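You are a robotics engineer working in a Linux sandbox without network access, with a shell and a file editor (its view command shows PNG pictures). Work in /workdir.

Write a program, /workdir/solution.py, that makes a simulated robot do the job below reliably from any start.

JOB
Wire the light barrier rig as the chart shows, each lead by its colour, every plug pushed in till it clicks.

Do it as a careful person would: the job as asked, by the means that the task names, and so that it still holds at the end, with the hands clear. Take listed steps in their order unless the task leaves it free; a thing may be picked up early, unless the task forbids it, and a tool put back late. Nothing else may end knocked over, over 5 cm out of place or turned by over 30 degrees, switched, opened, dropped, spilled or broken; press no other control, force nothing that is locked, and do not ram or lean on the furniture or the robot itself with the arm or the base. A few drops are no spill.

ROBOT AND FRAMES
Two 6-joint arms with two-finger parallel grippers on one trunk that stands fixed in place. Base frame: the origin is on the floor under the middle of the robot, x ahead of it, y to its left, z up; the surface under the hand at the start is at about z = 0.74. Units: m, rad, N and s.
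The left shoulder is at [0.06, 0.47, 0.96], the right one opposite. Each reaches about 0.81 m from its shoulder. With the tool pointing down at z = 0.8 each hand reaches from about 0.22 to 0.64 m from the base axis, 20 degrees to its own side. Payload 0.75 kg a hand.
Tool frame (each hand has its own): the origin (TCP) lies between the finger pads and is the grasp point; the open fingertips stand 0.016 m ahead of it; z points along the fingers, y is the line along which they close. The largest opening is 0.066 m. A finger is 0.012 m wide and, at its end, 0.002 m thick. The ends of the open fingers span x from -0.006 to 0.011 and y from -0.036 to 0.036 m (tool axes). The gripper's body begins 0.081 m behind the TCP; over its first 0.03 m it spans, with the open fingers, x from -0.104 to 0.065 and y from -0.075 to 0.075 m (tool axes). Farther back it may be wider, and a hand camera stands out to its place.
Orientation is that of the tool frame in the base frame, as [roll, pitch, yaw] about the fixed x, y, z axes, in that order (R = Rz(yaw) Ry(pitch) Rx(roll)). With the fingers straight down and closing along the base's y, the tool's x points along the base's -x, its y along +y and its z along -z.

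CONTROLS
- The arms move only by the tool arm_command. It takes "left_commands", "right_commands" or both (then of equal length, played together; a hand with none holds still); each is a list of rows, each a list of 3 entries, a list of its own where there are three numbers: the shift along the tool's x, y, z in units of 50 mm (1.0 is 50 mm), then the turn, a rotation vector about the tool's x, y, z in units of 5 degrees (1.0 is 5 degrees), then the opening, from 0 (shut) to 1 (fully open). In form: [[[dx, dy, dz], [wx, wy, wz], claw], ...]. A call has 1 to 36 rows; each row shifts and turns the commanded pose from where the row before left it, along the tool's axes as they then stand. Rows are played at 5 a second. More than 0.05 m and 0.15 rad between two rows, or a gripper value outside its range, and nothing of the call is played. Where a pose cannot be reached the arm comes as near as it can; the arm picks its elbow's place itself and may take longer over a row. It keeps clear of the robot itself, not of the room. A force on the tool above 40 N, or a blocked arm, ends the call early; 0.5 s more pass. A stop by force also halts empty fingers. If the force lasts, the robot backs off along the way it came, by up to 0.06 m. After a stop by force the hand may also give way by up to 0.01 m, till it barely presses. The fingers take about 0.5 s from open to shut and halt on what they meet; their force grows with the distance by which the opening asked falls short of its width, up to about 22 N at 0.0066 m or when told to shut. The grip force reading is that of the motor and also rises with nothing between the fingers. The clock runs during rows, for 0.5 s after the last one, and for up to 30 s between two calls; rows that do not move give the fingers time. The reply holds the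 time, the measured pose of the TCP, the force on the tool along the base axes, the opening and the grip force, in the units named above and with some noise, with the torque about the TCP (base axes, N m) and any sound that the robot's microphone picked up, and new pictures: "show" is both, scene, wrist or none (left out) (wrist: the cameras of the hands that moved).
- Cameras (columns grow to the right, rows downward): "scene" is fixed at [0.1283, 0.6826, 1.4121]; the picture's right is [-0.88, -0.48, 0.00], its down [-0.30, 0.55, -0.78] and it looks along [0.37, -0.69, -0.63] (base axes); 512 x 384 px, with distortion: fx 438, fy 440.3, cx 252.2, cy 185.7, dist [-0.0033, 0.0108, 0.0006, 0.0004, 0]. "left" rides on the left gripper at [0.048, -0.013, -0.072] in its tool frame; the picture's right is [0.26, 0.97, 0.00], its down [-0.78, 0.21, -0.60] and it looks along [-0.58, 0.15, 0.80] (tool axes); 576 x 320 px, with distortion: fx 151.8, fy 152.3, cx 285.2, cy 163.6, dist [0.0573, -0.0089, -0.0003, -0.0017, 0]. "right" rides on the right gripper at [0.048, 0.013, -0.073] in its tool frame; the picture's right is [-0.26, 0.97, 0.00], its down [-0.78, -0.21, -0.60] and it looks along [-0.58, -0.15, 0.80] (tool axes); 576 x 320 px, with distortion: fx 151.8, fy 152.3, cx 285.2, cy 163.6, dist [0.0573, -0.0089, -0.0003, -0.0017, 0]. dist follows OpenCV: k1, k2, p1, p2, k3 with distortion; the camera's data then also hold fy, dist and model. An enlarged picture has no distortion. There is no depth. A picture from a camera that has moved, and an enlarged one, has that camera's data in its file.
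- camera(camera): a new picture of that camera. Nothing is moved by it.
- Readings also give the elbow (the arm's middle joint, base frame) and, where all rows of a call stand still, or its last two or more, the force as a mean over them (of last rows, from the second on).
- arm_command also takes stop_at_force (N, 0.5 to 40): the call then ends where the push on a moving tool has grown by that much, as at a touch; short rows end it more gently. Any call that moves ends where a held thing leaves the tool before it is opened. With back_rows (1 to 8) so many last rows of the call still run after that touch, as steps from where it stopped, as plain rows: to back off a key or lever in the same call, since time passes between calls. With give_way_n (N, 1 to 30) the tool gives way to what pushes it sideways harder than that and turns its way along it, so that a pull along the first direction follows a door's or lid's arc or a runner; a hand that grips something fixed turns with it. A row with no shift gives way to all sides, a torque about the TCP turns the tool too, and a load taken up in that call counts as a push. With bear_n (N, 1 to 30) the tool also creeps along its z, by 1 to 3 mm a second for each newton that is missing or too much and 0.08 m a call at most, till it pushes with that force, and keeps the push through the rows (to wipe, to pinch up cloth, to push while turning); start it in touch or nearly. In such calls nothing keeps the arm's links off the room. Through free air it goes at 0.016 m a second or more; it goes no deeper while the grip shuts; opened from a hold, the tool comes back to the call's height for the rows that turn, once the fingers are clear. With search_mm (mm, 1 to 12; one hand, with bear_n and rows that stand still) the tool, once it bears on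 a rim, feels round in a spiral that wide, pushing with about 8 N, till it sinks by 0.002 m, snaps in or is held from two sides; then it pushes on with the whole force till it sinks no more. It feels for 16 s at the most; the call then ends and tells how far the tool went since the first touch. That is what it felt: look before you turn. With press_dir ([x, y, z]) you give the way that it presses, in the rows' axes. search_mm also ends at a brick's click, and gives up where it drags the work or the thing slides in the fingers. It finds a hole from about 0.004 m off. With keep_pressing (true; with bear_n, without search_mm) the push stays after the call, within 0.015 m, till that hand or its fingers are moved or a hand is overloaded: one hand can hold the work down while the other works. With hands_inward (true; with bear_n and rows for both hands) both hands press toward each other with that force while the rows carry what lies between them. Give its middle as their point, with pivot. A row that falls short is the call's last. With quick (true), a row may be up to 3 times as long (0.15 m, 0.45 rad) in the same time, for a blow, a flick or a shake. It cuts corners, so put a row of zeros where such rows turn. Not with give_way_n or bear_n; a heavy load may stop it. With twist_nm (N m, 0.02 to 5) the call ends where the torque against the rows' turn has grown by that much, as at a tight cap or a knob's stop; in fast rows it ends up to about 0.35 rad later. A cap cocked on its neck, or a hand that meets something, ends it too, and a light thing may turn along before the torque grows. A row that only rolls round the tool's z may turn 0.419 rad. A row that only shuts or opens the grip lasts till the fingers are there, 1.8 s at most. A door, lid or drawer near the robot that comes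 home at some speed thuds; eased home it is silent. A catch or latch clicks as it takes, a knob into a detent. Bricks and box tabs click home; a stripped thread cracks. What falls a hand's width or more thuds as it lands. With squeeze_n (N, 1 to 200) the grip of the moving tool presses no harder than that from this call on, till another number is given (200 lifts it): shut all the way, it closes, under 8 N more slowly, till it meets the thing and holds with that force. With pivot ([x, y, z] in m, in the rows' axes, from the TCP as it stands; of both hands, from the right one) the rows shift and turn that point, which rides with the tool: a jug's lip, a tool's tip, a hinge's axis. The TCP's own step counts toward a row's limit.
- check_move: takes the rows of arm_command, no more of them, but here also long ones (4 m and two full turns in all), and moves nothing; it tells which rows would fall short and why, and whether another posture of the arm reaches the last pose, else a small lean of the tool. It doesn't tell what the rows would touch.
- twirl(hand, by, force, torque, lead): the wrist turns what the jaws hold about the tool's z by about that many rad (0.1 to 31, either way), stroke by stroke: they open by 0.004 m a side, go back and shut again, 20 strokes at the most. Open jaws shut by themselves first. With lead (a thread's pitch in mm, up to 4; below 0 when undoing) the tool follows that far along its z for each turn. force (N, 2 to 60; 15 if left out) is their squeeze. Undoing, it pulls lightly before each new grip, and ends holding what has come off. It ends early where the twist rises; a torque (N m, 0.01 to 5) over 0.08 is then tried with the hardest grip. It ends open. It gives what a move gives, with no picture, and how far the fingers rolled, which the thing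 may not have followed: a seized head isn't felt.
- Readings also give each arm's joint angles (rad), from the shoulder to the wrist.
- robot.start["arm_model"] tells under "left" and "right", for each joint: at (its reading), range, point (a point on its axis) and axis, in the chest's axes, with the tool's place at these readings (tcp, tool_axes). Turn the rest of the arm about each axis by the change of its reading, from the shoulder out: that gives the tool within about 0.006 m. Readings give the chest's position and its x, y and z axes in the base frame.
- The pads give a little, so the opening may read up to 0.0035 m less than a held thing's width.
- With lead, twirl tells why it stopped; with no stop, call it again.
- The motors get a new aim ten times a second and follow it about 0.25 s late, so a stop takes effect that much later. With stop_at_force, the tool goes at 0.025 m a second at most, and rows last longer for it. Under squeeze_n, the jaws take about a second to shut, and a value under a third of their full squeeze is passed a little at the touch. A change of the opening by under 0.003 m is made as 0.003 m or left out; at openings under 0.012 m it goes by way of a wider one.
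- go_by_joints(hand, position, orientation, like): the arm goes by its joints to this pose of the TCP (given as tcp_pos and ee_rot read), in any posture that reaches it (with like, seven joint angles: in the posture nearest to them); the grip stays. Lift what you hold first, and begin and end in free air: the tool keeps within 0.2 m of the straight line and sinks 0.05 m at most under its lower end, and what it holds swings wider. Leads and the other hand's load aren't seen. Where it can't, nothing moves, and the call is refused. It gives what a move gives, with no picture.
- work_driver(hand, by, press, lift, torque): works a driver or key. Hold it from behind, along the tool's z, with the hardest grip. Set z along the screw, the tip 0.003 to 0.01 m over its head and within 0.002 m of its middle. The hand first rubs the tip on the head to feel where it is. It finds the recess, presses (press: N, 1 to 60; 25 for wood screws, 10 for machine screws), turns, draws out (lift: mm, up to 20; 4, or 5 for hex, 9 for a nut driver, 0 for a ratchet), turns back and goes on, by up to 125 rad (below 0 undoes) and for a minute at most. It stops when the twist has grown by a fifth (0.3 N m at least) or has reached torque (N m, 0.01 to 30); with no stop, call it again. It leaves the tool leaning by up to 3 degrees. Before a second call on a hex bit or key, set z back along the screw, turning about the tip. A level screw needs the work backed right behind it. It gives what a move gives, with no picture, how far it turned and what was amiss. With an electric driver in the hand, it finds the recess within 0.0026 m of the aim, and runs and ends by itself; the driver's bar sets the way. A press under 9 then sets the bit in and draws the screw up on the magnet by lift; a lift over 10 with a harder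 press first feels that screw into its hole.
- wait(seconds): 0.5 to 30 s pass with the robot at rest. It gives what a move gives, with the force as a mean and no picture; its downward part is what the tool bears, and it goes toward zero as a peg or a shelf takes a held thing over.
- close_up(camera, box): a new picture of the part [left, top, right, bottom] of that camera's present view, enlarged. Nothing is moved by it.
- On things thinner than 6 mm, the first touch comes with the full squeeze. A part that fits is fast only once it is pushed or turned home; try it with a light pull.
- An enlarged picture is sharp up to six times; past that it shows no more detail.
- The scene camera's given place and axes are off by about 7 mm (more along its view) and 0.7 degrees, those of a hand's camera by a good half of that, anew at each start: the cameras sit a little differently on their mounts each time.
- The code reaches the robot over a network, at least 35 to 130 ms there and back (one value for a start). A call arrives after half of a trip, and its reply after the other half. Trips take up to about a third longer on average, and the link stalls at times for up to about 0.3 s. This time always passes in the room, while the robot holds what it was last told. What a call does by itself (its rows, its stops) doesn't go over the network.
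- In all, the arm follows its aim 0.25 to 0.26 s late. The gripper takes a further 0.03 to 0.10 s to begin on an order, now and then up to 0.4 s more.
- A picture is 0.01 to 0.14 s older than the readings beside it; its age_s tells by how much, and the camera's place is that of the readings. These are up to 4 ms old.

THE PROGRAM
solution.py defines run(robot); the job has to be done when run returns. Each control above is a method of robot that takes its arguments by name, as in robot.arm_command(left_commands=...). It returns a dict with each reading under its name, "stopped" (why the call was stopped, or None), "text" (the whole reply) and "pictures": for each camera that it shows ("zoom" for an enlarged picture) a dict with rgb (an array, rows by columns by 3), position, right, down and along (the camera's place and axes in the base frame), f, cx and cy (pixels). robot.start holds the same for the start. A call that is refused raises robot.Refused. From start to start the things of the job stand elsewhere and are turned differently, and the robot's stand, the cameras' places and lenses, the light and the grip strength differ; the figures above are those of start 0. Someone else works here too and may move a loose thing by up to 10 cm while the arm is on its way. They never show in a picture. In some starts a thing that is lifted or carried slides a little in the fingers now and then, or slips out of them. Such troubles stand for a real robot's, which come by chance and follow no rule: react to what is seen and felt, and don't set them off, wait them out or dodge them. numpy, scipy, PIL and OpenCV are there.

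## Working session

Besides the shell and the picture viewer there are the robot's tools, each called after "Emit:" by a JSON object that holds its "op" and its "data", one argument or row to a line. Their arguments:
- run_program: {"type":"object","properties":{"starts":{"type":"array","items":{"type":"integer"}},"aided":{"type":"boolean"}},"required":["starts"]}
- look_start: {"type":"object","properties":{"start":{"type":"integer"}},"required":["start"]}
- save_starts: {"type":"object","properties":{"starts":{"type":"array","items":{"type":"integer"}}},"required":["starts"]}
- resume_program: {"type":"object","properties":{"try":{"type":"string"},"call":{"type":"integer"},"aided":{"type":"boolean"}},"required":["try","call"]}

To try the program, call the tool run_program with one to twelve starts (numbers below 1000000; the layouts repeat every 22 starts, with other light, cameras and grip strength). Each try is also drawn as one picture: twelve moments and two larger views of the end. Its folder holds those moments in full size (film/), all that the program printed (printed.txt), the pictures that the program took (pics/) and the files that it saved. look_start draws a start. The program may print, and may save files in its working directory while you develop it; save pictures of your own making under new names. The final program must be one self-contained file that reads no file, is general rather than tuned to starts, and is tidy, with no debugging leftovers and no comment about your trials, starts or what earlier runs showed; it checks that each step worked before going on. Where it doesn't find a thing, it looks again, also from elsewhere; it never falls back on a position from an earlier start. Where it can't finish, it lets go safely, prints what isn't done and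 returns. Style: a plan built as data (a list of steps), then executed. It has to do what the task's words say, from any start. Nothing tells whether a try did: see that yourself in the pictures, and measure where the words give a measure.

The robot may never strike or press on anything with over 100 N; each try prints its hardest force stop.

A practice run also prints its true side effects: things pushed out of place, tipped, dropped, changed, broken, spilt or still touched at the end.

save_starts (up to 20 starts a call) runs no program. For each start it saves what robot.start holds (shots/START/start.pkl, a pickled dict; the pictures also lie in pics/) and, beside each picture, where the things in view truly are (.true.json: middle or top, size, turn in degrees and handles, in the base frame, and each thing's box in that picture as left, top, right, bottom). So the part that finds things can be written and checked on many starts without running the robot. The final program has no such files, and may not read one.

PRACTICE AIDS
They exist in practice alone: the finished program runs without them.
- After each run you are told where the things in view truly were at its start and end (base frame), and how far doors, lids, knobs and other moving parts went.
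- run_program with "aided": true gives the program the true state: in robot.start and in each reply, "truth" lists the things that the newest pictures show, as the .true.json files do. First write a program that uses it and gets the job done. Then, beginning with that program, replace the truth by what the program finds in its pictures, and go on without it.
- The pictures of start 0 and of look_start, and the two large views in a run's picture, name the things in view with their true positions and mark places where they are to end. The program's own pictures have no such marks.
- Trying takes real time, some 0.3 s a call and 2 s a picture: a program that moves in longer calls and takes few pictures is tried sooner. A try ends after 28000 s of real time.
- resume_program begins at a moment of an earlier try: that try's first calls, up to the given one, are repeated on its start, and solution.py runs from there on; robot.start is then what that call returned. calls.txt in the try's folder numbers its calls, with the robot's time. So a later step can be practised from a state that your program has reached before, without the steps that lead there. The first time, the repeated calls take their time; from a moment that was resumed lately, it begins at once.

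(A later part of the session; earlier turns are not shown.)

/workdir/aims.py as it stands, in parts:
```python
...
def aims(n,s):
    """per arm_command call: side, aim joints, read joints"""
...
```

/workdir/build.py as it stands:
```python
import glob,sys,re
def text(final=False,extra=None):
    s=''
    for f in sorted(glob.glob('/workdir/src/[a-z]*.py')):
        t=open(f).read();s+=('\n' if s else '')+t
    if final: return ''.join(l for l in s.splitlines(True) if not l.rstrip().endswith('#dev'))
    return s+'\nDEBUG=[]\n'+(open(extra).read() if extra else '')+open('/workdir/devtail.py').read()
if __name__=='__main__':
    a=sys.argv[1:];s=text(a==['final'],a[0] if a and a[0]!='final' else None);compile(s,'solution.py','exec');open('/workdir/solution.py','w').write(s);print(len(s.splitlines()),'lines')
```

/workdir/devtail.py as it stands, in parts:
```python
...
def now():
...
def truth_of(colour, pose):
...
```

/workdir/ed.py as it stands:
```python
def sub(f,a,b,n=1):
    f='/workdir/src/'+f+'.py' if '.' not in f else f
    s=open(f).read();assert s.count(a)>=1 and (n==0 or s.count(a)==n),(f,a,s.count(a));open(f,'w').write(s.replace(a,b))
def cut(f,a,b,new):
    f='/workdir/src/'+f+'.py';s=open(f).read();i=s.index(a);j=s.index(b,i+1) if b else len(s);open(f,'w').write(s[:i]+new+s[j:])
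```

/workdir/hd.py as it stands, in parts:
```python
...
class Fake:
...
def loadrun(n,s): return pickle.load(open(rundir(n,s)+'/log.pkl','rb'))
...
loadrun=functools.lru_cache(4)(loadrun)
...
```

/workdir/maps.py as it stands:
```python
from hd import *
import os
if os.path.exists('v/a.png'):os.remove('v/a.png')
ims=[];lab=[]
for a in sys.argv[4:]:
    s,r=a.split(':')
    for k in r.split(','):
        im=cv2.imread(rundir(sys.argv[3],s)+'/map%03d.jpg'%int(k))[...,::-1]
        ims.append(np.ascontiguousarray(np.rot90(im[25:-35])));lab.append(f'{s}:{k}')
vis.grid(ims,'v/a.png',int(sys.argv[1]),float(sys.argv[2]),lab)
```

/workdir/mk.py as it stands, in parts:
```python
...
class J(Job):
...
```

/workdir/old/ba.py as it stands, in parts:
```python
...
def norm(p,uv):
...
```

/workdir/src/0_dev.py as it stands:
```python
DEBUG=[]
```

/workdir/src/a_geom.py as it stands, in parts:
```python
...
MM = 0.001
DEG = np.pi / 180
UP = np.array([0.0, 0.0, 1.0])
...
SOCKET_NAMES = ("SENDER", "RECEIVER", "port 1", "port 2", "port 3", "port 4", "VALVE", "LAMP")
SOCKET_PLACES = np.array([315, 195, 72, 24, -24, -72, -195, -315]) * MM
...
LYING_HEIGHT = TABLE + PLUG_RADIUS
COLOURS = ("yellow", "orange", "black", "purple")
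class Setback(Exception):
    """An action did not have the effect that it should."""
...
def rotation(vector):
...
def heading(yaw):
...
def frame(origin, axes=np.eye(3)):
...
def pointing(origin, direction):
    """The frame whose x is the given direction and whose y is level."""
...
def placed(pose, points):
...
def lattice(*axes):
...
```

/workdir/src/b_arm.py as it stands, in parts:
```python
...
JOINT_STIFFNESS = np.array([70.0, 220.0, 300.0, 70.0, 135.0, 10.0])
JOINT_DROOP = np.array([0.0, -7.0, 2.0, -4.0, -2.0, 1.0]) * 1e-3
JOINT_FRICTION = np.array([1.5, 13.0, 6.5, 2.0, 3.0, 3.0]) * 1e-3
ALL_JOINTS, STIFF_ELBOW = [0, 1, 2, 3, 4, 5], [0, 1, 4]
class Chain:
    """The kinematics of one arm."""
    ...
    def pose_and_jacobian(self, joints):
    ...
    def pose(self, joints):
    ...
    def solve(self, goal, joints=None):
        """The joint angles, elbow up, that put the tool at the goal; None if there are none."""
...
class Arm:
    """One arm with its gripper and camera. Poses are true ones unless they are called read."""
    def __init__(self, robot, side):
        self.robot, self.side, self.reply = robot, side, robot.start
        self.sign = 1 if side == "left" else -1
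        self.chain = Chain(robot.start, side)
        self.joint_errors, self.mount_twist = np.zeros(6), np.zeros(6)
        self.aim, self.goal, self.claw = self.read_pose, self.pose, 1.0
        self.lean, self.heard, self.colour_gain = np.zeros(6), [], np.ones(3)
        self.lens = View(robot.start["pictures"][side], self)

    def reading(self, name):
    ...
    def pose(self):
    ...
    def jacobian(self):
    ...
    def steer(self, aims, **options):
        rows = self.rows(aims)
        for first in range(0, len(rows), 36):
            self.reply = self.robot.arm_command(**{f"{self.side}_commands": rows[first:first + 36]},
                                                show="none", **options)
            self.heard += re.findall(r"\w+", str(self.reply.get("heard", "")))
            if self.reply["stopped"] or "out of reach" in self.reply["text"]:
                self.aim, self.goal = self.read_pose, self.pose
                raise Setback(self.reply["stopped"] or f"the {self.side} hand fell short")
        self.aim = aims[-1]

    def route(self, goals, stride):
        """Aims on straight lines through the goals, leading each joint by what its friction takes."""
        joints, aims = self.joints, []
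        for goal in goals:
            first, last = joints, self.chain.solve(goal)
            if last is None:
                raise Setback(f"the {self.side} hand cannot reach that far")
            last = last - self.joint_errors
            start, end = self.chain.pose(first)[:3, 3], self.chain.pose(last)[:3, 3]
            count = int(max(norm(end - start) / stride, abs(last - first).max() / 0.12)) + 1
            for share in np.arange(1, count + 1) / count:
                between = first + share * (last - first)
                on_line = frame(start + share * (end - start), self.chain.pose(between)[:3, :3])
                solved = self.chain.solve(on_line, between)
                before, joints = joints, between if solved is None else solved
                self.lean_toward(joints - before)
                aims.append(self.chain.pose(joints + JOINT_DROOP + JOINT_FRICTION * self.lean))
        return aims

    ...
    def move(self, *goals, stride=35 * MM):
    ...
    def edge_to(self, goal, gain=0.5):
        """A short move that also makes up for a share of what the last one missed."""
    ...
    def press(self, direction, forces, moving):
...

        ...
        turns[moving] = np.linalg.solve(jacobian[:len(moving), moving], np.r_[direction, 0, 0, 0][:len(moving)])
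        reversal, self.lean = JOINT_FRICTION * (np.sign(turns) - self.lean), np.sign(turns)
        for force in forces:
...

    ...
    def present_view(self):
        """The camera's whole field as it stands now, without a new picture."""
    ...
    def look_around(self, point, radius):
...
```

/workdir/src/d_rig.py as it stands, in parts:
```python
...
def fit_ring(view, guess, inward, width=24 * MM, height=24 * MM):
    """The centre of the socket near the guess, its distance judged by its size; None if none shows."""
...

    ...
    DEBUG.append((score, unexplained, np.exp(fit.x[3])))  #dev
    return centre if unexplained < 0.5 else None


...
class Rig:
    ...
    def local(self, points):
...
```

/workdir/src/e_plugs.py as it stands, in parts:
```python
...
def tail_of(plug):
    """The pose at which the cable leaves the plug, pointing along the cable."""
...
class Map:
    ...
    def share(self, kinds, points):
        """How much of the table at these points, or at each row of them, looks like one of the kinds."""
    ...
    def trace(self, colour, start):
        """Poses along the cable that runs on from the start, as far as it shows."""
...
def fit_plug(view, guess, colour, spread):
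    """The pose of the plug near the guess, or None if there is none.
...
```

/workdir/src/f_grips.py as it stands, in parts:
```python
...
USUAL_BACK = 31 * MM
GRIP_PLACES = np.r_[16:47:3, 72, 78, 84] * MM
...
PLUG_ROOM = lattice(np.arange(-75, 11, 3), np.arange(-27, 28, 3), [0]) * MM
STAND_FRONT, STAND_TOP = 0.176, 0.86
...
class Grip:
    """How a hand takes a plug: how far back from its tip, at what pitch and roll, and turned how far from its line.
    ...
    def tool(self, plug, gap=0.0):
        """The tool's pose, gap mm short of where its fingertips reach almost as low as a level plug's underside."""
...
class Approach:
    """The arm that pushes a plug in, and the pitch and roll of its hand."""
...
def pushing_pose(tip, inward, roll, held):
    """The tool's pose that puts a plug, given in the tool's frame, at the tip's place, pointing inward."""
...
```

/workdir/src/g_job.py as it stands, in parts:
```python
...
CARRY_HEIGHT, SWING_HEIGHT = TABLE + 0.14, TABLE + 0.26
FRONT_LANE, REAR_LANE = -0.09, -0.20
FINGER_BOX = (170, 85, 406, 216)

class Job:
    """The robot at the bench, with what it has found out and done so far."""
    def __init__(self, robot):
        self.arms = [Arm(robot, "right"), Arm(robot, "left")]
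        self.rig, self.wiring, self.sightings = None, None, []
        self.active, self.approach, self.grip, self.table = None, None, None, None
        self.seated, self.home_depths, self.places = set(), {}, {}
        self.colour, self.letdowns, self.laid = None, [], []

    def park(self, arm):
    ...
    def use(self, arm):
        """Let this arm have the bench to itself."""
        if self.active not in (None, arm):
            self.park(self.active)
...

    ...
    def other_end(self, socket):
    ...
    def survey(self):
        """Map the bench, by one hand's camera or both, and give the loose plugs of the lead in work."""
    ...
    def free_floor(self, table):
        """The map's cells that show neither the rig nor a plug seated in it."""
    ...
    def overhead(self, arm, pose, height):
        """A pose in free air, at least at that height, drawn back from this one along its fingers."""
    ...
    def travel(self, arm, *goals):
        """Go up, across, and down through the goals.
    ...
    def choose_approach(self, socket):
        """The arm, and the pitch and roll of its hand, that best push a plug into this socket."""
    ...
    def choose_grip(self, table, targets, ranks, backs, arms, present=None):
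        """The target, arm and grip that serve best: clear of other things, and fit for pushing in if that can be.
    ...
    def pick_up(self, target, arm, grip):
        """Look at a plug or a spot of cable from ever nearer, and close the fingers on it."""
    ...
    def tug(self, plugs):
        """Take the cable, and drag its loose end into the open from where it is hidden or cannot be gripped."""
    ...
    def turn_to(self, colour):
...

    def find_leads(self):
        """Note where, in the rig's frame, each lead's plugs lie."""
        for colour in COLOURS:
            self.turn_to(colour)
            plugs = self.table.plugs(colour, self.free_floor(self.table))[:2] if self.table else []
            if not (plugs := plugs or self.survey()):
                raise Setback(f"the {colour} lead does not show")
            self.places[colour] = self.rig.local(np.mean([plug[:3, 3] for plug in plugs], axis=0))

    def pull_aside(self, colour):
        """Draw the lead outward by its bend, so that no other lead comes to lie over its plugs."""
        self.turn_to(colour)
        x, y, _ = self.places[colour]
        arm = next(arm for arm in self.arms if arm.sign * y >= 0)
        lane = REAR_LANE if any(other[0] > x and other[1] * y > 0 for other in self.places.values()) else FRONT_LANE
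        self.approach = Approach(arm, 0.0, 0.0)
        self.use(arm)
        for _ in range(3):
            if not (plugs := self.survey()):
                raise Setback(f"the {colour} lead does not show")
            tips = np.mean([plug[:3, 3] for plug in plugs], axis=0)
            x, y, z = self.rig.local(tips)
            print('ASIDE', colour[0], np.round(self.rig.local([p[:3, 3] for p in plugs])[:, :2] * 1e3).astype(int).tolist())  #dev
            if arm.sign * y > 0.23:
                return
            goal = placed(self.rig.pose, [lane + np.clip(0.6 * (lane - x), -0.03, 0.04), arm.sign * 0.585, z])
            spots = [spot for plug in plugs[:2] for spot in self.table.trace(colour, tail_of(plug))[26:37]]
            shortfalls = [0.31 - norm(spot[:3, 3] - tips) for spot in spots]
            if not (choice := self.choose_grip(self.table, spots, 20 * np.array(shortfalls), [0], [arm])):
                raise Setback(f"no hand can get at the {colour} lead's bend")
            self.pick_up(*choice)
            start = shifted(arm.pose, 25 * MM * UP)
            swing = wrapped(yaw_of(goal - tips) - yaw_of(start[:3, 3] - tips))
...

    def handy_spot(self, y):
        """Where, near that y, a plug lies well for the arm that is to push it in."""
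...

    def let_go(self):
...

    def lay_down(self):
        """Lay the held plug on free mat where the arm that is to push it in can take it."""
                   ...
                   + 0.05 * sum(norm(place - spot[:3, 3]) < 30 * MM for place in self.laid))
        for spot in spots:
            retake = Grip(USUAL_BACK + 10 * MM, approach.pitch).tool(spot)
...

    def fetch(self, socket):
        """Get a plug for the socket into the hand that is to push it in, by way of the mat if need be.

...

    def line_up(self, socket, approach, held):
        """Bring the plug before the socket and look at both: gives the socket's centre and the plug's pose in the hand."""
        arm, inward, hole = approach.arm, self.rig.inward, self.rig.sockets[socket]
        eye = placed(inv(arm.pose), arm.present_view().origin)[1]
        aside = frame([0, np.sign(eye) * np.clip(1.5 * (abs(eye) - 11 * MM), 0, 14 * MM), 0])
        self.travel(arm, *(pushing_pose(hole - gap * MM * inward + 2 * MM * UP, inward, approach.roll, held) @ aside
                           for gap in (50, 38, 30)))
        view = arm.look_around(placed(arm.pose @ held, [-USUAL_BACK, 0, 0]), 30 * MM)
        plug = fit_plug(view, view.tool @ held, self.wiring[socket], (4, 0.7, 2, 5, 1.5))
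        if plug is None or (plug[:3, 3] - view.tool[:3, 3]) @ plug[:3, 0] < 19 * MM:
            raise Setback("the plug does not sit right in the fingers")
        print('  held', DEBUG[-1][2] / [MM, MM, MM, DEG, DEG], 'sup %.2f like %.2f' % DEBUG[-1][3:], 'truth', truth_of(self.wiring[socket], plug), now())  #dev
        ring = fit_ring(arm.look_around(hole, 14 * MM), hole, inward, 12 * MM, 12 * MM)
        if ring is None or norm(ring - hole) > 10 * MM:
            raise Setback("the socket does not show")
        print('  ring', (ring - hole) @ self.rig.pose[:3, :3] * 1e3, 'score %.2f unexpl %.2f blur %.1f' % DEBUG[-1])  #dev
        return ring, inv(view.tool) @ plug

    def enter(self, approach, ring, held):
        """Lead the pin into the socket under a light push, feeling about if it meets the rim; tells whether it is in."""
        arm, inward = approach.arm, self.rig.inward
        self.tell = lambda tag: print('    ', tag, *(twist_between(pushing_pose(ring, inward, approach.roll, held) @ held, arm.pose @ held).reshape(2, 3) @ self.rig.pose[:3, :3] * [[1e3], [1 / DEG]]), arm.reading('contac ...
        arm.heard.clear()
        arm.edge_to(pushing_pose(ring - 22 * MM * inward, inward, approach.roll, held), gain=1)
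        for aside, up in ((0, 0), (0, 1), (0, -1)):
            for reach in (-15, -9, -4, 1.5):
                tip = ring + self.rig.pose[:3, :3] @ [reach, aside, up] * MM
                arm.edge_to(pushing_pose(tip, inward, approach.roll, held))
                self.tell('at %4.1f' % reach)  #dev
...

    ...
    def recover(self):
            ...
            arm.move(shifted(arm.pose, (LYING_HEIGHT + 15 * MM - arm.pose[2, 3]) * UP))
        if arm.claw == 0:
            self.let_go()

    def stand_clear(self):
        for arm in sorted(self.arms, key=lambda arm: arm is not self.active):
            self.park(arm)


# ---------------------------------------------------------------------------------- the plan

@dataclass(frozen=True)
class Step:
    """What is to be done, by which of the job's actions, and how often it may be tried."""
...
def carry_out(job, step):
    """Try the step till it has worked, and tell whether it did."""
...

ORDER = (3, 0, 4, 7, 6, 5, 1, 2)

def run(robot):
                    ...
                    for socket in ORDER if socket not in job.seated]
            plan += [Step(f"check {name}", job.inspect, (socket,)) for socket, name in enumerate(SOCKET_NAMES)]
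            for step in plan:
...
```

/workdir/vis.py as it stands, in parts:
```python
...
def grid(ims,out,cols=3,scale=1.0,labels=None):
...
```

```bash
cd /workdir && python brief.py 25 | sed 's/  */ /g' | cut -c1-900; cat > last.py <<'E'
from hd import *
ims=[];lab=[]
for d in sorted(glob.glob(f'runs/{int(sys.argv[1]):03d}_*'),key=lambda d:int(d.split('start')[1])):
    f=sorted(glob.glob(d+'/map*.jpg'),key=lambda f:int(f.split('map')[1][:-4]))[-1];im=cv2.imread(f)[...,::-1];ims.append(np.ascontiguousarray(np.rot90(im)));lab.append(d.split('start')[1]+':'+f.split('map')[1][:-4])
vis.grid(ims,'v/a.png',int(sys.argv[2]),float(sys.argv[3]),lab)
E
python last.py 25 3 0.8
```

```text
== 025_start0 m87 m96 ASIDE b [[-36, 138], [-82, 130]] L0/0/0/0 m117 ASIDE b [[-62, 269], [-124, 279]] m126 ASIDE y [[-246, 106], [-200, 110]] L0/0/0/0 m147 ASIDE y [[-268, 288], [-193, 270]] m157 ASIDE p [[-217, -64], [-261, -86]] R0/0/0/0 m178 ASIDE p [[-138, -310], [-125, -299]] MISS [ 0.7 -0.9 3.7 2. -1. -3.1] GO [ 0.8 -1.3 -3.5 -8.1 6.3 -1.8] 0.8000000000000114 None MISS [ -2.8 -2. -4.7 -14.4 11.4 -4.7] GO [ -0.4 -1. -7.4 -12.9 6.5 -5.8] 0.8000000000000114 None MISS [ -1.7 -3.2 -6.2 -12.5 5.9 -1.2] END [186 t=206] real 270 cpu 37
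== 025_start10 m87 m96 ASIDE b [[-193, 57], [-143, 67]] !fingers_have_no_room_t[100] m109 ASIDE b [[-193, 57], [-143, 67]] L0/0/-26/0 c0.19 !fingers_did_not_close_[117] m129 ASIDE y [[-288, 74], [-239, 52]] L0/-15/0/0 m150 ASIDE y [[-271, 308], [-252, 277]] m160 ASIDE p [[-279, -77], [-233, -69]] R0/0/0/0 m183 ASIDE p [[-120, -268], [-137, -320]] MISS [ 0.2 0.8 1.9 10.3 -1.6 -4.8] GO [ 0.3 -1.3 -5.7 -11.8 11.9 -3.1] 0.799999999999983 None MISS [-1.6 -1.6 -5. -7.7 8.5 -6.5] GO [ -0.1 -1.1 -6.9 -15.6 11.6 -11.8] 0.9000000000000057 None MISS [ -2.4 -2.2 -4.7 -10.7 10.4 -6.4] END [191 t=242] real 318 cpu 38
== 025_start14 m85 m94 ASIDE b [[-84, 83], [-40, 69]] L0/0/0/0 m115 ASIDE b [[-91, 282], [-24, 296]] m124 ASIDE y [[-252, 99], [-206, 99]] L0/0/-8/0 m145 ASIDE y [[-252, 299], [-183, 288]] m154 ASIDE p [[-251, 2], [-207, 2]] !no_hand_get_purple_lea[154] m163 ASIDE p [[-251, 2], [-202, 2]] !no_hand_get_purple_lea[163] MISS [ 1. -0.8 3.2 -3.1 -7.7 7.4] GO [-0.5 -0.4 -2.2 4.5 0.5 3.1] 0.8000000000000114 None MISS [-1.7 1.8 -4.9 9.5 6.6 5.8] GO [ 0.6 1.9 -7.7 16. 14.9 1.5] 1.0 None MISS [-0.3 1.9 -4.9 13.3 8.5 3.1] END [171 t=196] real 261 cpu 40
== 025_start19 m83 m92 ASIDE b [[-76, 174], [-32, 170]] L0/0/-8/0 m115 ASIDE b [[-75, 274], [-15, 298]] m124 ASIDE y [[-256, 102], [-208, 101]] L0/0/-8/0 m147 ASIDE y [[-249, 302], [-192, 293]] m157 ASIDE p [[-237, -85], [-283, -91]] R0/-15/0/0 m178 ASIDE p [[-235, -336], [-189, -311]] MISS [-0.8 0.4 3.8 7.3 0.7 -3.5] GO [ 0.8 -0.7 -4.6 -7.5 7.2 -3.9] 0.8000000000000114 None MISS [-1.3 -2. -5.6 -8.9 7.3 -5.2] GO [ -0.3 -1.9 -7. -18.4 10. -9.7] 0.8999999999999773 None MISS [-1.3 -2.4 -4.5 -5.8 11.2 -2.6] END [186 t=224] real 306 cpu 37
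== 025_start3 m86 m95 ASIDE b [[-82, 107], [-122, 128]] L0/0/-8/0 <OUT OF REACH> !left_hand_fell_short[111] m120 ASIDE b [[-71, 287], [-122, 363]] m129 ASIDE y [[-223, 142], [-267, 152]] L0/0/0/0 m150 ASIDE y [[-120, 290], [-237, 294]] m160 ASIDE p [[-243, -123], [-286, -140]] R0/0/0/0 <OUT OF REACH> !right_hand_fell_short[174] m183 ASIDE p [[-98, -242], [-121, -302]] MISS [ -3. -1.6 -3.2 -24.1 -13.8 2.9] GO [ -0.7 -0.7 -6.1 -14.9 8.9 -1. ] 0.8000000000000114 None MISS [ -2.7 -1.7 -6.1 -11.8 9.7 -6.8] GO [ -0.2 -0.9 -6.8 -17.5 6.5 -5.5] 0.9000000000000057 None MISS [ -1.6 -2. -5.9 -12.8 10.5 -5.6] END [191 t=258] real 384 cpu 38
== 025_start5 m85 m94 ASIDE b [[-179, 24], [-137, 38]] L0/0/-8/0 m118 ASIDE b [[-132, 329], [-22, 286]] m127 ASIDE y [[-235, 138], [-13, 409]] m137 ASIDE p [[-253, -142], [-210, -137]] R0/0/0/0 <OUT OF REACH> !right_hand_fell_short[151] m160 ASIDE p [[-216, -393], [-257, -346]] MISS [ -2.2 -2.3 -1.6 -19.7 -21.9 4.3] GO [ -1. -1.2 -6.3 -16.4 3.7 -2.4] 0.799999999999983 None MISS [-2. -1.8 -5.4 -8.2 7.4 -0.1] GO [ -0.9 -1.4 -7.1 -17.7 11.6 -6.2] 0.9000000000000057 None MISS [-1.2 -1.4 -5.3 -7.5 12. -7.9] END [168 t=220] real 350 cpu 35
== 025_start7 m86 m95 ASIDE b [[-59, 102], [-103, 116]] L0/0/0/0 m116 ASIDE b [[-78, 279], [-27, 283]] m126 ASIDE y [[-153, 33], [-193, 65]] !no_hand_get_yellow_lea[126] m135 ASIDE y [[-153, 33], [-193, 65]] !no_hand_get_yellow_lea[135] m144 ASIDE p [[-222, -80], [-180, -97]] R0/0/0/0 m165 m175 ASIDE p [[-233, -255]] MISS [-0.3 1.3 3.8 -7.6 -3.8 6.4] GO [-0.3 0.4 -4.7 9.5 7.5 3.6] 0.799999999999983 None MISS [-3.8 1.4 -5.6 12.2 9.2 0.3] GO [ 0.2 1.8 -6.8 7.1 12.3 3.4] 0.9000000000000057 None MISS [-1.4 1.6 -5.9 10.7 11.7 7.1] END [183 t=212] real 299 cpu 43
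== 025_start8 m86 m95 ASIDE b [[-27, 163], [-65, 137]] L0/0/0/0 <OUT OF REACH> !left_hand_fell_short[104] m116 ASIDE b [[-45, 275], [-128, 263]] m125 ASIDE y [[-284, 16], [-238, 23]] L0/0/0/0 m146 ASIDE y [[-250, 313], [-263, 316]] m156 ASIDE p [[-147, -14], [-101, -14]] R0/0/0/0 m177 ASIDE p [[-208, -281], [-243, -297]] MISS [ 0.8 -1.1 4. 13.5 -4. -11. ] GO [ 0.3 -0.5 -3.7 -7.1 7.8 -0.6] 0.8000000000000114 None MISS [-2.1 -2.3 -5.7 -7.4 10.5 -6.2] GO [ 0.1 -1.1 -7.9 -17.3 11.8 -11. ] 0.8999999999999773 None MISS [-1.7 -1.9 -5.9 -6.3 8.6 -5.2] END [185 t=211] real 280 cpu 38
```

View /workdir/v/a.png

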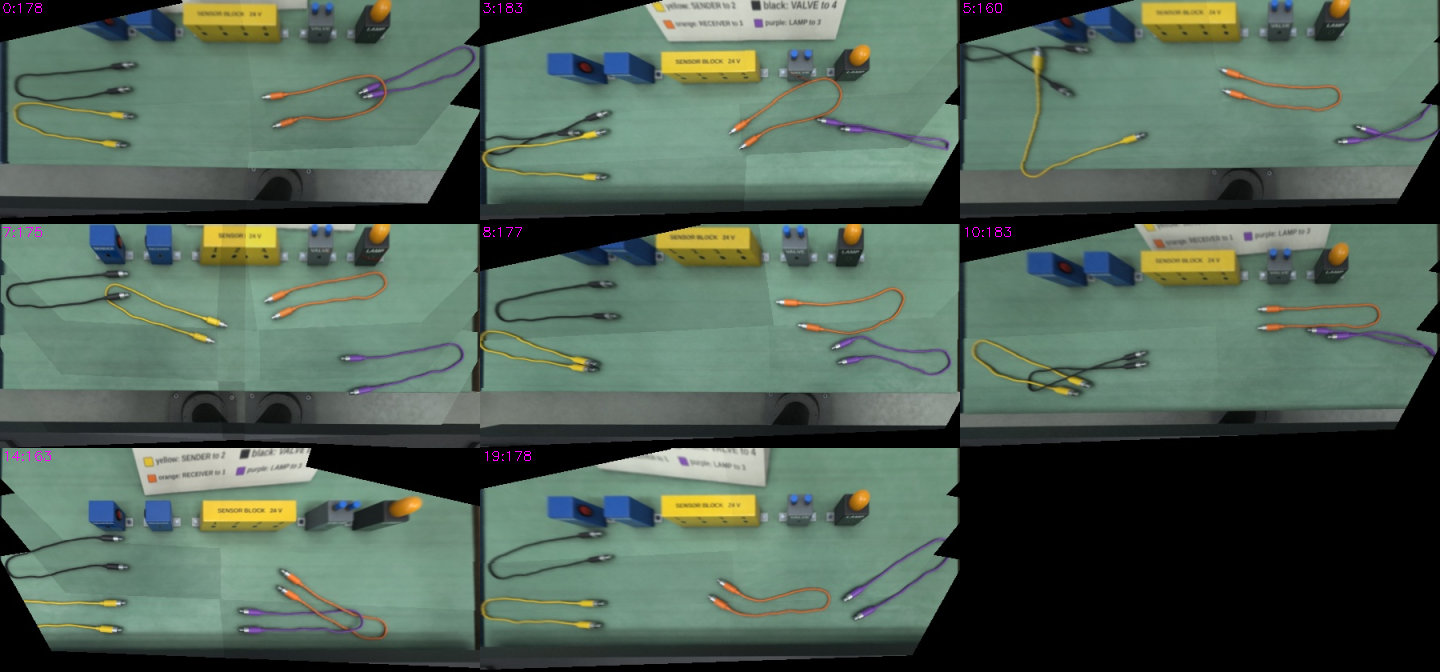

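```bash
cd /workdir && python stops.py 25; cat > t8.py <<'E'
from aims import *
np.set_printoptions(precision=2)
for n,s,c in((25,3,111),(25,3,174),(25,5,151),(25,8,104),(24,19,327)):
    O=aims(n,s);L=loadrun(n,s)[0];p=max(k for k in O if k<c and O[k]['h']==O[c]['h']);h=O[c]['h'];ch=Chain(L[0][2],h);q=O[p]['qa'];A=ch.pose(q);print(n,s,c,q,A[:3,3])
    for i,(d,w,_) in enumerate(L[c][1][h+'_commands']):
        A=A@frame(np.array(d)*.05,rotation(np.array(w)*5*DEG));q=ch.solve(A,q)
        if i%5==4 or n==24:print('    ',q,A[:3,3])
E
python t8.py; grep -A26 "\[305 " runs/024_start19/out.txt | cut -c1-120 | tail -20
```

```text
3 111 l 19 [380 584 772] [-0.37  0.37  2.17  0.07  0.58 -3.06] left hand out of reach, approached as far as the arm can: row 16 (row 16: joint 6 at its end (1 is at the shoulder); short by 0.001 m and 0.07 rad)
3 174 r 19 [ 312 -561  775] [-0.39  0.23  2.42  0.12  0.49 -3.06] right hand out of reach, approached as far as the arm can: row 16 (row 16: joint 6 at its end (1 is at the shoulder); short by 0.001 m and 0.052 rad)
5 151 r 19 [ 387 -557  770] [-0.29  0.39  2.13  0.07  0.64 -3.06] right hand out of reach, approached as far as the arm can: row 16 (row 16: joint 6 at its end (1 is at the shoulder); short by 0.002 m and 0.07 rad)
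8 104 l 19 [441 672 776] [-0.47  0.59  1.72 -0.05  0.86 -3.06] left hand out of reach, approached as far as the arm can: row 17 (row 17: joint 6 at its end (1 is at the shoulder); short by 0.016 m and 0.017 rad)
25 3 111 [-0.38  0.36  2.17  0.06  0.57 -1.23] [0.38 0.59 0.77]
     [-0.38  0.36  2.17  0.06  0.57 -1.82] [0.38 0.59 0.78]
     [-0.38  0.35  2.17  0.05  0.58 -2.42] [0.38 0.59 0.78]
     [-0.38  0.35  2.16  0.05  0.58 -3.01] [0.38 0.59 0.78]
25 3 174 [-0.4   0.22  2.42  0.1   0.48 -1.23] [ 0.31 -0.57  0.78]
     [-0.4   0.22  2.42  0.1   0.49 -1.82] [ 0.31 -0.57  0.78]
     [-0.4   0.21  2.42  0.1   0.49 -2.41] [ 0.31 -0.57  0.78]
     [-0.4   0.21  2.42  0.1   0.5  -3.  ] [ 0.31 -0.57  0.78]
25 5 151 [-0.3   0.38  2.13  0.06  0.64 -1.24] [ 0.39 -0.57  0.78]
     [-0.3   0.38  2.13  0.06  0.64 -1.84] [ 0.39 -0.57  0.78]
     [-0.3   0.37  2.13  0.06  0.64 -2.43] [ 0.39 -0.57  0.78]
     [-0.3   0.37  2.12  0.06  0.65 -3.02] [ 0.39 -0.57  0.78]
25 8 104 [-0.13  0.34  2.35 -0.06  0.48 -2.52] [0.34 0.51 0.75]
     [-0.23  0.31  2.24 -0.05  0.63 -2.67] [0.36 0.55 0.78]
     [-0.37  0.43  2.02 -0.05  0.72 -2.88] [0.4  0.61 0.78]
     [-0.47  0.56  1.77 -0.05  0.84 -3.05] [0.43 0.67 0.78]
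24 19 327 [ 0.75  0.5   2.24 -1.86  0.87  2.18] [ 0.46 -0.3   0.82]
     [ 0.7   0.44  2.26 -1.87  0.73  2.19] [ 0.46 -0.3   0.82]
     [ 0.64  0.38  2.27 -1.89  0.58  2.21] [ 0.46 -0.3   0.82]
     [ 0.58  0.34  2.28 -1.91  0.42  2.23] [ 0.45 -0.31  0.82]
     [ 0.5   0.31  2.28 -1.94  0.26  2.26] [ 0.45 -0.31  0.82]
     [ 0.43  0.3   2.27 -2.01  0.1   2.33] [ 0.45 -0.31  0.82]
     [ 0.35  0.29  2.25 -1.75 -0.06  2.07] [ 0.45 -0.31  0.82]
     [ 0.28  0.3   2.22 -1.89 -0.21  2.22] [ 0.45 -0.32  0.82]
  front 0.0
  held [ 5.8 -0.2  2.5 16.  -1.5] sup 0.96 like 0.97 truth [-8.8 -2.9 -3.5] [315 t=344]
  ring [-0.9 -0.4  0.6] score 0.67 unexpl 0.03 blur 1.2
     at -15.0 [-21.8  -3.1  -6.4] [-0.6  1.9 -0.7] [-7.3 -5.4  5.5]
     at -9.0 [-11.3  -2.3  -2.1] [-0.7  0.7 -0.1] [-7.9 -4.1  4.4]
     at -4.0 [-4.8 -0.6 -1.2] [-0.4  0.5 -0.2] [-7.8 -5.2  4. ]
     at  1.5 [ 1.  -0.2 -0.6] [-0.3  0.1 -0.2] [-6.3 -1.9  5.5]
     F  2 [ 1.7 -0.2 -0.6] [-0.2  0.1  0. ] [-8.3 -3.8  3.4]
     F  4 [ 2.2  0.1 -0.3] [-0.2 -0.  -0. ] [-9.2 -3.   6.6]
     F  6 [ 2.8  0.1 -0.4] [-0.4  0.1  0.3] [-11.9  -3.1   3.2]
     F  8 [ 4.2 -0.3 -0.1] [-0.5 -0.1  0.6] [-3.8 -0.7 -0.3]
     F 10 [ 2.7  1.9 31.5] [-19.  -16.3   0.2] [-11.5  -5.3   4.2]
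   !! 327 None None OUT OF REACH
  SETBACK the right hand fell short [327 t=356]
  lay [ 410. -240.] 0 mat 0.98 [330 t=366]
  inspect 7 None [339 t=384]
EMPTY 7
SOCKET 7 purple right 20.0 0.0 [339 t=384]
 survey right purple [142.1 -50.5] [[376.0, -228.0, -8]] [348 t=390]
  grip right cost 0.32 [25. 20.  0.  0.] clutter 0.06
```

```bash
cd /workdir && python maps.py 4 0.72 24 21:329,352,362,466,747 14:559,618,650; cat > t8.py <<'E'
from hd import *
np.set_printoptions(precision=1)
for s in(0,7,8,10,14,19):
    L=loadrun(25,s)[0];h='left' if 'left_commands' in L[-1][1] else 'right'
    q=lambda c:np.delete(L[c][2][h+'_joint angles'],2)*1e3
    print(s,h,q(-7)-q(-1),q(-7)-q(-4))
E
python t8.py
```

```text
0 right [ -3. -14. -14.  12.   5. -18.] [ -5. -14.  -5.  -9.  -2.   0.]
7 left [ -1. -21.   0.  -9.   0.   5.] [ -7. -16.  -5.  -6.  -1.   3.]
8 right [ -3. -17.  -5.  -1.   2.   3.] [ -3. -15.  -5.  -5.  -2.   5.]
10 right [ -3.  -7.  -7. -10. -10.  10.] [ -2. -11.  -5.  -3.  -5.   3.]
14 left [  4. -10.  -9. -10.   9.  14.] [  0.  -8. -14.  -1.   7.  -2.]
19 right [  3. -11.  -9.  -2.   6.   4.] [  0. -16.  -9.   8.   0. -10.]
```

View /workdir/v/a.png

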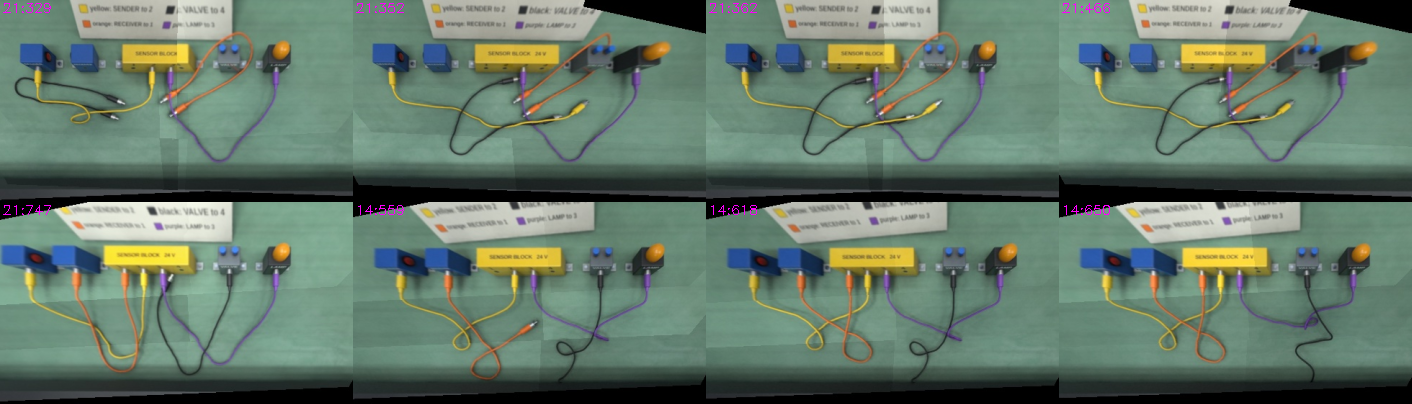

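```bash
cd /workdir && cat > e1.py <<'E'
from ed import *
cut('g_job','    def find_leads(self):','    def handy_spot','''    def find_leads(self):
        """Note on which side of the rig's middle, 1 for left and -1 for right, each lead lies."""
        for colour in COLOURS:
            self.turn_to(colour)
            plugs = self.table.plugs(colour, self.free_floor(self.table)) if self.table else []
            if not (plugs := plugs or self.survey()):
                raise Setback(f"the {colour} lead does not show")
            course = [pose[:3, 3] for pose in self.table.trace(colour, tail_of(plugs[0]))]
            self.sides[colour] = 1 if self.rig.local(course)[:, 1].mean() > 0 else -1

    def set_aside(self, colour):
        """Lay both of the lead's plugs beyond the rig's end, where no other lead will come to lie over them."""
        self.turn_to(colour)
        arm = next(arm for arm in self.arms if arm.sign == self.sides[colour])
        self.approach = Approach(arm, 20 * DEG, 0.0)
        self.use(arm)
        for _ in range(5):
            plugs = self.survey()
            within = [plug for plug in plugs if arm.sign * self.rig.local(plug[:3, 3])[1] < SOCKET_PLACES[0] + 0.03]
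            if (done := len(plugs) - len(within)) >= 2:
                return
            if choice := self.choose_plug(within, arm.sign):
                self.pick_up(*choice)
                wish = placed(self.rig.pose, [-0.02 - 0.05 * done, arm.sign * (0.50 - 0.05 * done), 0])
                self.lay_down(wish, -arm.sign * 0.77)
            else:
                self.tug(within)
        raise Setback("its plugs do not come to lie there")

''')
sub('g_job','self.home_depths, self.places','self.home_depths, self.sides')
sub('g_job','FRONT_LANE, REAR_LANE = -0.09, -0.20\n','')
cut('g_job','    def lay_down(self):','        for spot in spots:','''    def lay_down(self, wish=None, slant=None):
        """Lay the held plug on free mat where the arm that is to push it in can take it.

        wish is the place for it, and slant the sine of its yaw.
        """
        arm, grip, approach = self.active, self.grip, self.approach
        if wish is None:
            wish, slant = self.handy_spot(0.6 * arm.pose[1, 3]), np.clip(np.cos(grip.turn) * -arm.pose[0, 1], -0.6, 0.6)
        spots = [pointing([x, y, LYING_HEIGHT], heading(yaw * DEG)) for x, y, yaw in lattice(
            np.arange(0.32, max(wish[0] + 0.05, self.rig.pose[0, 3] - 0.06), 0.015),
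            wish[1] + np.arange(-0.21, 0.22, 0.015), (-50, -25, 0, 25, 50))]
        spots.sort(key=lambda spot: norm(placed(spot, [-USUAL_BACK, 0, 0])[:2] - wish[:2]) + 0.06 * abs(spot[1, 0] - slant)
                   - 1.5 * self.table.share(["mat"], placed(spot, PLUG_ROOM))
                   + 0.05 * sum(norm(place - spot[:3, 3]) < 30 * MM for place in self.laid))
''')
cut('g_job','    def fetch(self, socket):','                self.pick_up(*choice)\n                if self.approach.takes','''    def choose_plug(self, plugs, side):
        """The plug, arm and grip to go on with, or None.

        Of two loose ends the one on that side (1 for left) goes first, so that the lead is not twisted;
        but an end that lies close to the robot's stand is seen to first, lest it be pushed under it.
        """
        if not plugs:
            return None
        middle, hindmost = np.mean([plug[:3, 3] for plug in plugs], axis=0), min(plugs, key=lambda plug: plug[0, 3])
        if self.laid:
            plugs = sorted(plugs, key=lambda plug: norm(plug[:3, 3] - self.laid[-1]))
        elif hindmost[0, 3] < STAND_FRONT + 0.06 and len(self.letdowns) < 3:
            plugs = [hindmost]
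        else:
            plugs = sorted(plugs, key=lambda plug: side * (middle - plug[:3, 3]) @ plug[:3, 1])
        return self.choose_grip(self.table, plugs, 1.5 * np.arange(len(plugs)), GRIP_PLACES, self.arms)

    def fetch(self, socket):
        """Get a plug for the socket into the hand that is to push it in, by way of the mat if need be."""
        for _ in range(4):
            plugs = self.survey()
            if choice := self.choose_plug(plugs, np.sign(self.other_end(socket) - socket)):
''')
cut('g_job','    def line_up(self','    def enter(','''    def line_up(self, socket, approach, held):
        """Bring the plug before the socket and look at both: gives the socket's centre and the plug's pose in the hand."""
        arm, inward, hole = approach.arm, self.rig.inward, self.rig.sockets[socket]
        eye = placed(inv(arm.pose), arm.present_view().origin)[1]
        aside = np.sign(eye) * np.clip(1.5 * (abs(eye) - 11 * MM), 0, 14 * MM)

        def waiting(gap, up=2, shift=0):
            tip = hole + (up * UP - gap * inward) * MM
            return pushing_pose(tip, inward, approach.roll, held) @ frame([0, aside + shift * MM, 0])

        self.travel(arm, waiting(50), waiting(38), waiting(30))
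        view = arm.look_around(placed(arm.pose @ held, [-USUAL_BACK, 0, 0]), 30 * MM)
        plug = fit_plug(view, view.tool @ held, self.wiring[socket], (4, 0.7, 2, 5, 1.5))
        if (plug is None or (plug[:3, 3] - view.tool[:3, 3]) @ plug[:3, 0] < 19 * MM
                or abs(plug[2, 0] - (view.tool @ held)[2, 0]) > 14 * DEG):
            raise Setback("the plug does not sit right in the fingers")
        print('  held', DEBUG[-1][2] / [MM, MM, MM, DEG, DEG], 'sup %.2f like %.2f' % DEBUG[-1][3:], 'truth', truth_of(self.wiring[socket], plug), now())  #dev
        for elsewhere in (None, waiting(34, 0), waiting(34, -3, 4), waiting(34, -3, -4)):
            if elsewhere is not None:
                print('RELOOK')  #dev
                arm.edge_to(elsewhere, gain=1)
            ring = fit_ring(arm.look_around(hole, 14 * MM), hole, inward, 12 * MM, 12 * MM)
            if ring is not None and norm(ring - hole) < 10 * MM:
                print('  ring', (ring - hole) @ self.rig.pose[:3, :3] * 1e3, 'score %.2f unexpl %.2f blur %.1f' % DEBUG[-1])  #dev
                return ring, inv(view.tool) @ plug
        raise Setback("the socket does not show")

''')
sub('d_rig','return centre if unexplained < 0.5 else None','return centre if unexplained < 0.5 and np.exp(fit.x[3]) < 6 else None')
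sub('g_job','''        if arm.claw == 0:
            self.let_go()

    def stand_clear(self):
        for arm in sorted(self.arms, key=lambda arm: arm is not self.active):
            self.park(arm)
''','''        if arm.claw == 0:
            self.let_go()
        if arm.adrift:
            arm.move(self.overhead(arm, arm.pose, CARRY_HEIGHT))
            arm.anchor()

    def stand_clear(self):
        for arm in sorted(self.arms, key=lambda arm: arm is not self.active):
            self.park(arm)
            if arm.adrift:
                arm.anchor()
''')
sub('g_job','self.active, self.approach, self.grip, self.table = None, None, None, None','self.active, self.approach, self.grip, self.table = self.arms[0], None, None, None')
sub('g_job','if self.active not in (None, arm):','if self.active is not arm:')
cut('g_job','ORDER = (3','            plan += [Step(f"check {name}"','''def wiring_steps(job):
    """The steps that wire the open sockets, so ordered that no lead is laid over another's loose plugs.

    Leads that lie on the right but belong on the left are set aside and come last. The right half
    of the rig is wired first, then the left, and of each lead the end at the block goes in first.
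    """
    def home(colour):
        return 1 if SOCKET_PLACES[np.equal(job.wiring, colour)].sum() > 0 else -1

    def turn(socket):
        colour = job.wiring[socket]
        return home(colour), home(colour) != job.sides[colour], colour, abs(SOCKET_PLACES[socket])

    strays = [colour for colour in COLOURS if job.sides[colour] < home(colour) and not job.seated]
    sockets = sorted(set(range(len(SOCKET_NAMES))) - job.seated, key=turn)
    return ([Step(f"set the {colour} lead aside", job.set_aside, (colour,)) for colour in strays]
            + [Step(f"plug the {job.wiring[socket]} lead into {SOCKET_NAMES[socket]}", job.connect, (socket,))
               for socket in sockets])


def run(robot):
    job = Job(robot)
    plan = [Step("move the hands aside", job.stand_clear)]
    plan += [Step(f"measure the rig with the {arm.side} hand", job.measure_rig, (arm,)) for arm in job.arms]
    plan += [Step("read the chart", job.read_wiring), Step("find the leads", job.find_leads)]
    if all(carry_out(job, step) for step in plan):
        for _ in range(3):
            plan = wiring_steps(job)
''')
sub('g_job','[Arm(robot, "right"), Arm(robot, "left")]','[Arm(robot, "left"), Arm(robot, "right")]')
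sub('b_arm','JOINT_DROOP = np.array([0.0, -7.0, 2.0, -4.0, -2.0, 1.0])','JOINT_DROOP = np.array([0.0, -20.0, -5.0, -4.0, -2.0, 1.0])')
sub('b_arm','''self.aim, self.goal, self.claw = self.read_pose, self.pose, 1.0''','''self.aim, self.goal, self.claw, self.adrift = self.read_pose, self.pose, 1.0, True''')
sub('b_arm','''                self.aim, self.goal = self.read_pose, self.pose
''','''                self.aim, self.goal, self.adrift = self.read_pose, self.pose, True
''')
sub('b_arm','''    def route(self''','''    def anchor(self):
        """Command the present pose outright: rows are relative, and at the start or after a stop the aim is not known."""
        self.aim = self.chain.pose(self.joints + JOINT_DROOP)
        try:
            self.reply = self.robot.go_by_joints(
                hand=self.side, position=self.aim[:3, 3].tolist(), like=self.reading("joint angles").tolist(),
                orientation=Rotation.from_matrix(self.aim[:3, :3]).as_euler("xyz").tolist())
        except self.robot.Refused as refusal:
            raise Setback(str(refusal)) from refusal
        self.goal, self.adrift = self.pose, bool(self.reply["stopped"])

    def route(self''')
sub('b_arm','''        reversal, self.lean = JOINT_FRICTION * (np.sign''','''        if norm(jacobian[3:] @ turns) > 0.4 * DEG / MM:
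            print('WRIST', norm(jacobian[3:] @ turns))  #dev
            turns = np.linalg.solve(jacobian, np.r_[direction, 0, 0, 0])
        reversal, self.lean = JOINT_FRICTION * (np.sign''')
E
python e1.py && python build.py && cat > t8.py <<'E'
from mk import *
np.set_printoptions(precision=1)
print(np.equal(('a','b'),'a'))
for s in(3,21,1,0,8):
    L,F,M=loadrun(24,s);j=Job(Fake(L[0][2]));j.rig=J(M[0]).rig;o=[]
    for k in range(8):
        a=j.choose_approach(k);t=pushing_pose(j.rig.sockets[k],j.rig.inward,a.roll,Grip(USUAL_BACK,a.pitch).held);q=a.arm.chain.solve(t);Jc=a.arm.chain.pose_and_jacobian(q)[1]
        o.append('%d/%d:%.1f(%.1f %.1f)'%(a.pitch/DEG,a.roll/DEG,norm(Jc[3:,STIFF_ELBOW]@np.linalg.solve(Jc[:3,STIFF_ELBOW],j.rig.inward)),q[3],q[4]))
    print(s,*o)
E
python t8.py
```

```text
1559 lines
[ True False]
3 20/0:5.4(-0.5 0.3) 20/0:4.5(-0.5 0.5) 20/0:3.6(-0.4 0.8) 20/0:3.3(-0.4 0.9) 20/0:3.2(-0.3 1.0) 20/0:3.5(-0.4 0.8) 20/0:4.4(-0.4 0.6) 20/0:5.3(-0.5 0.4)
21 20/0:5.4(-0.4 0.3) 20/0:4.9(-0.5 0.5) 20/0:4.0(-0.4 0.7) 20/0:3.6(-0.4 0.8) 20/0:3.4(-0.4 0.9) 20/0:3.2(-0.3 1.0) 20/0:4.0(-0.4 0.7) 20/0:4.9(-0.5 0.5)
1 20/0:5.2(-0.3 0.4) 20/0:4.5(-0.4 0.6) 20/0:3.7(-0.3 0.9) 20/0:3.5(-0.3 1.0) 20/8:3.6(-0.2 0.9) 20/0:3.7(-0.3 0.9) 20/0:4.4(-0.4 0.6) 20/0:5.1(-0.3 0.4)
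0 20/0:5.1(-0.2 0.5) 20/0:4.6(-0.3 0.7) 20/0:3.9(-0.3 1.0) 20/-16:4.2(-0.1 0.7) 20/24:4.4(0.1 0.6) 20/8:4.0(-0.2 0.8) 20/0:4.4(-0.3 0.7) 20/0:5.0(-0.3 0.5)
8 20/0:5.2(-0.1 0.4) 20/0:5.0(-0.3 0.5) 20/0:4.4(-0.3 0.7) 20/0:4.2(-0.3 0.9) 20/-8:4.1(-0.2 0.8) 20/-16:4.2(-0.1 0.8) 20/0:3.9(-0.3 0.9) 20/0:4.6(-0.3 0.7)
```

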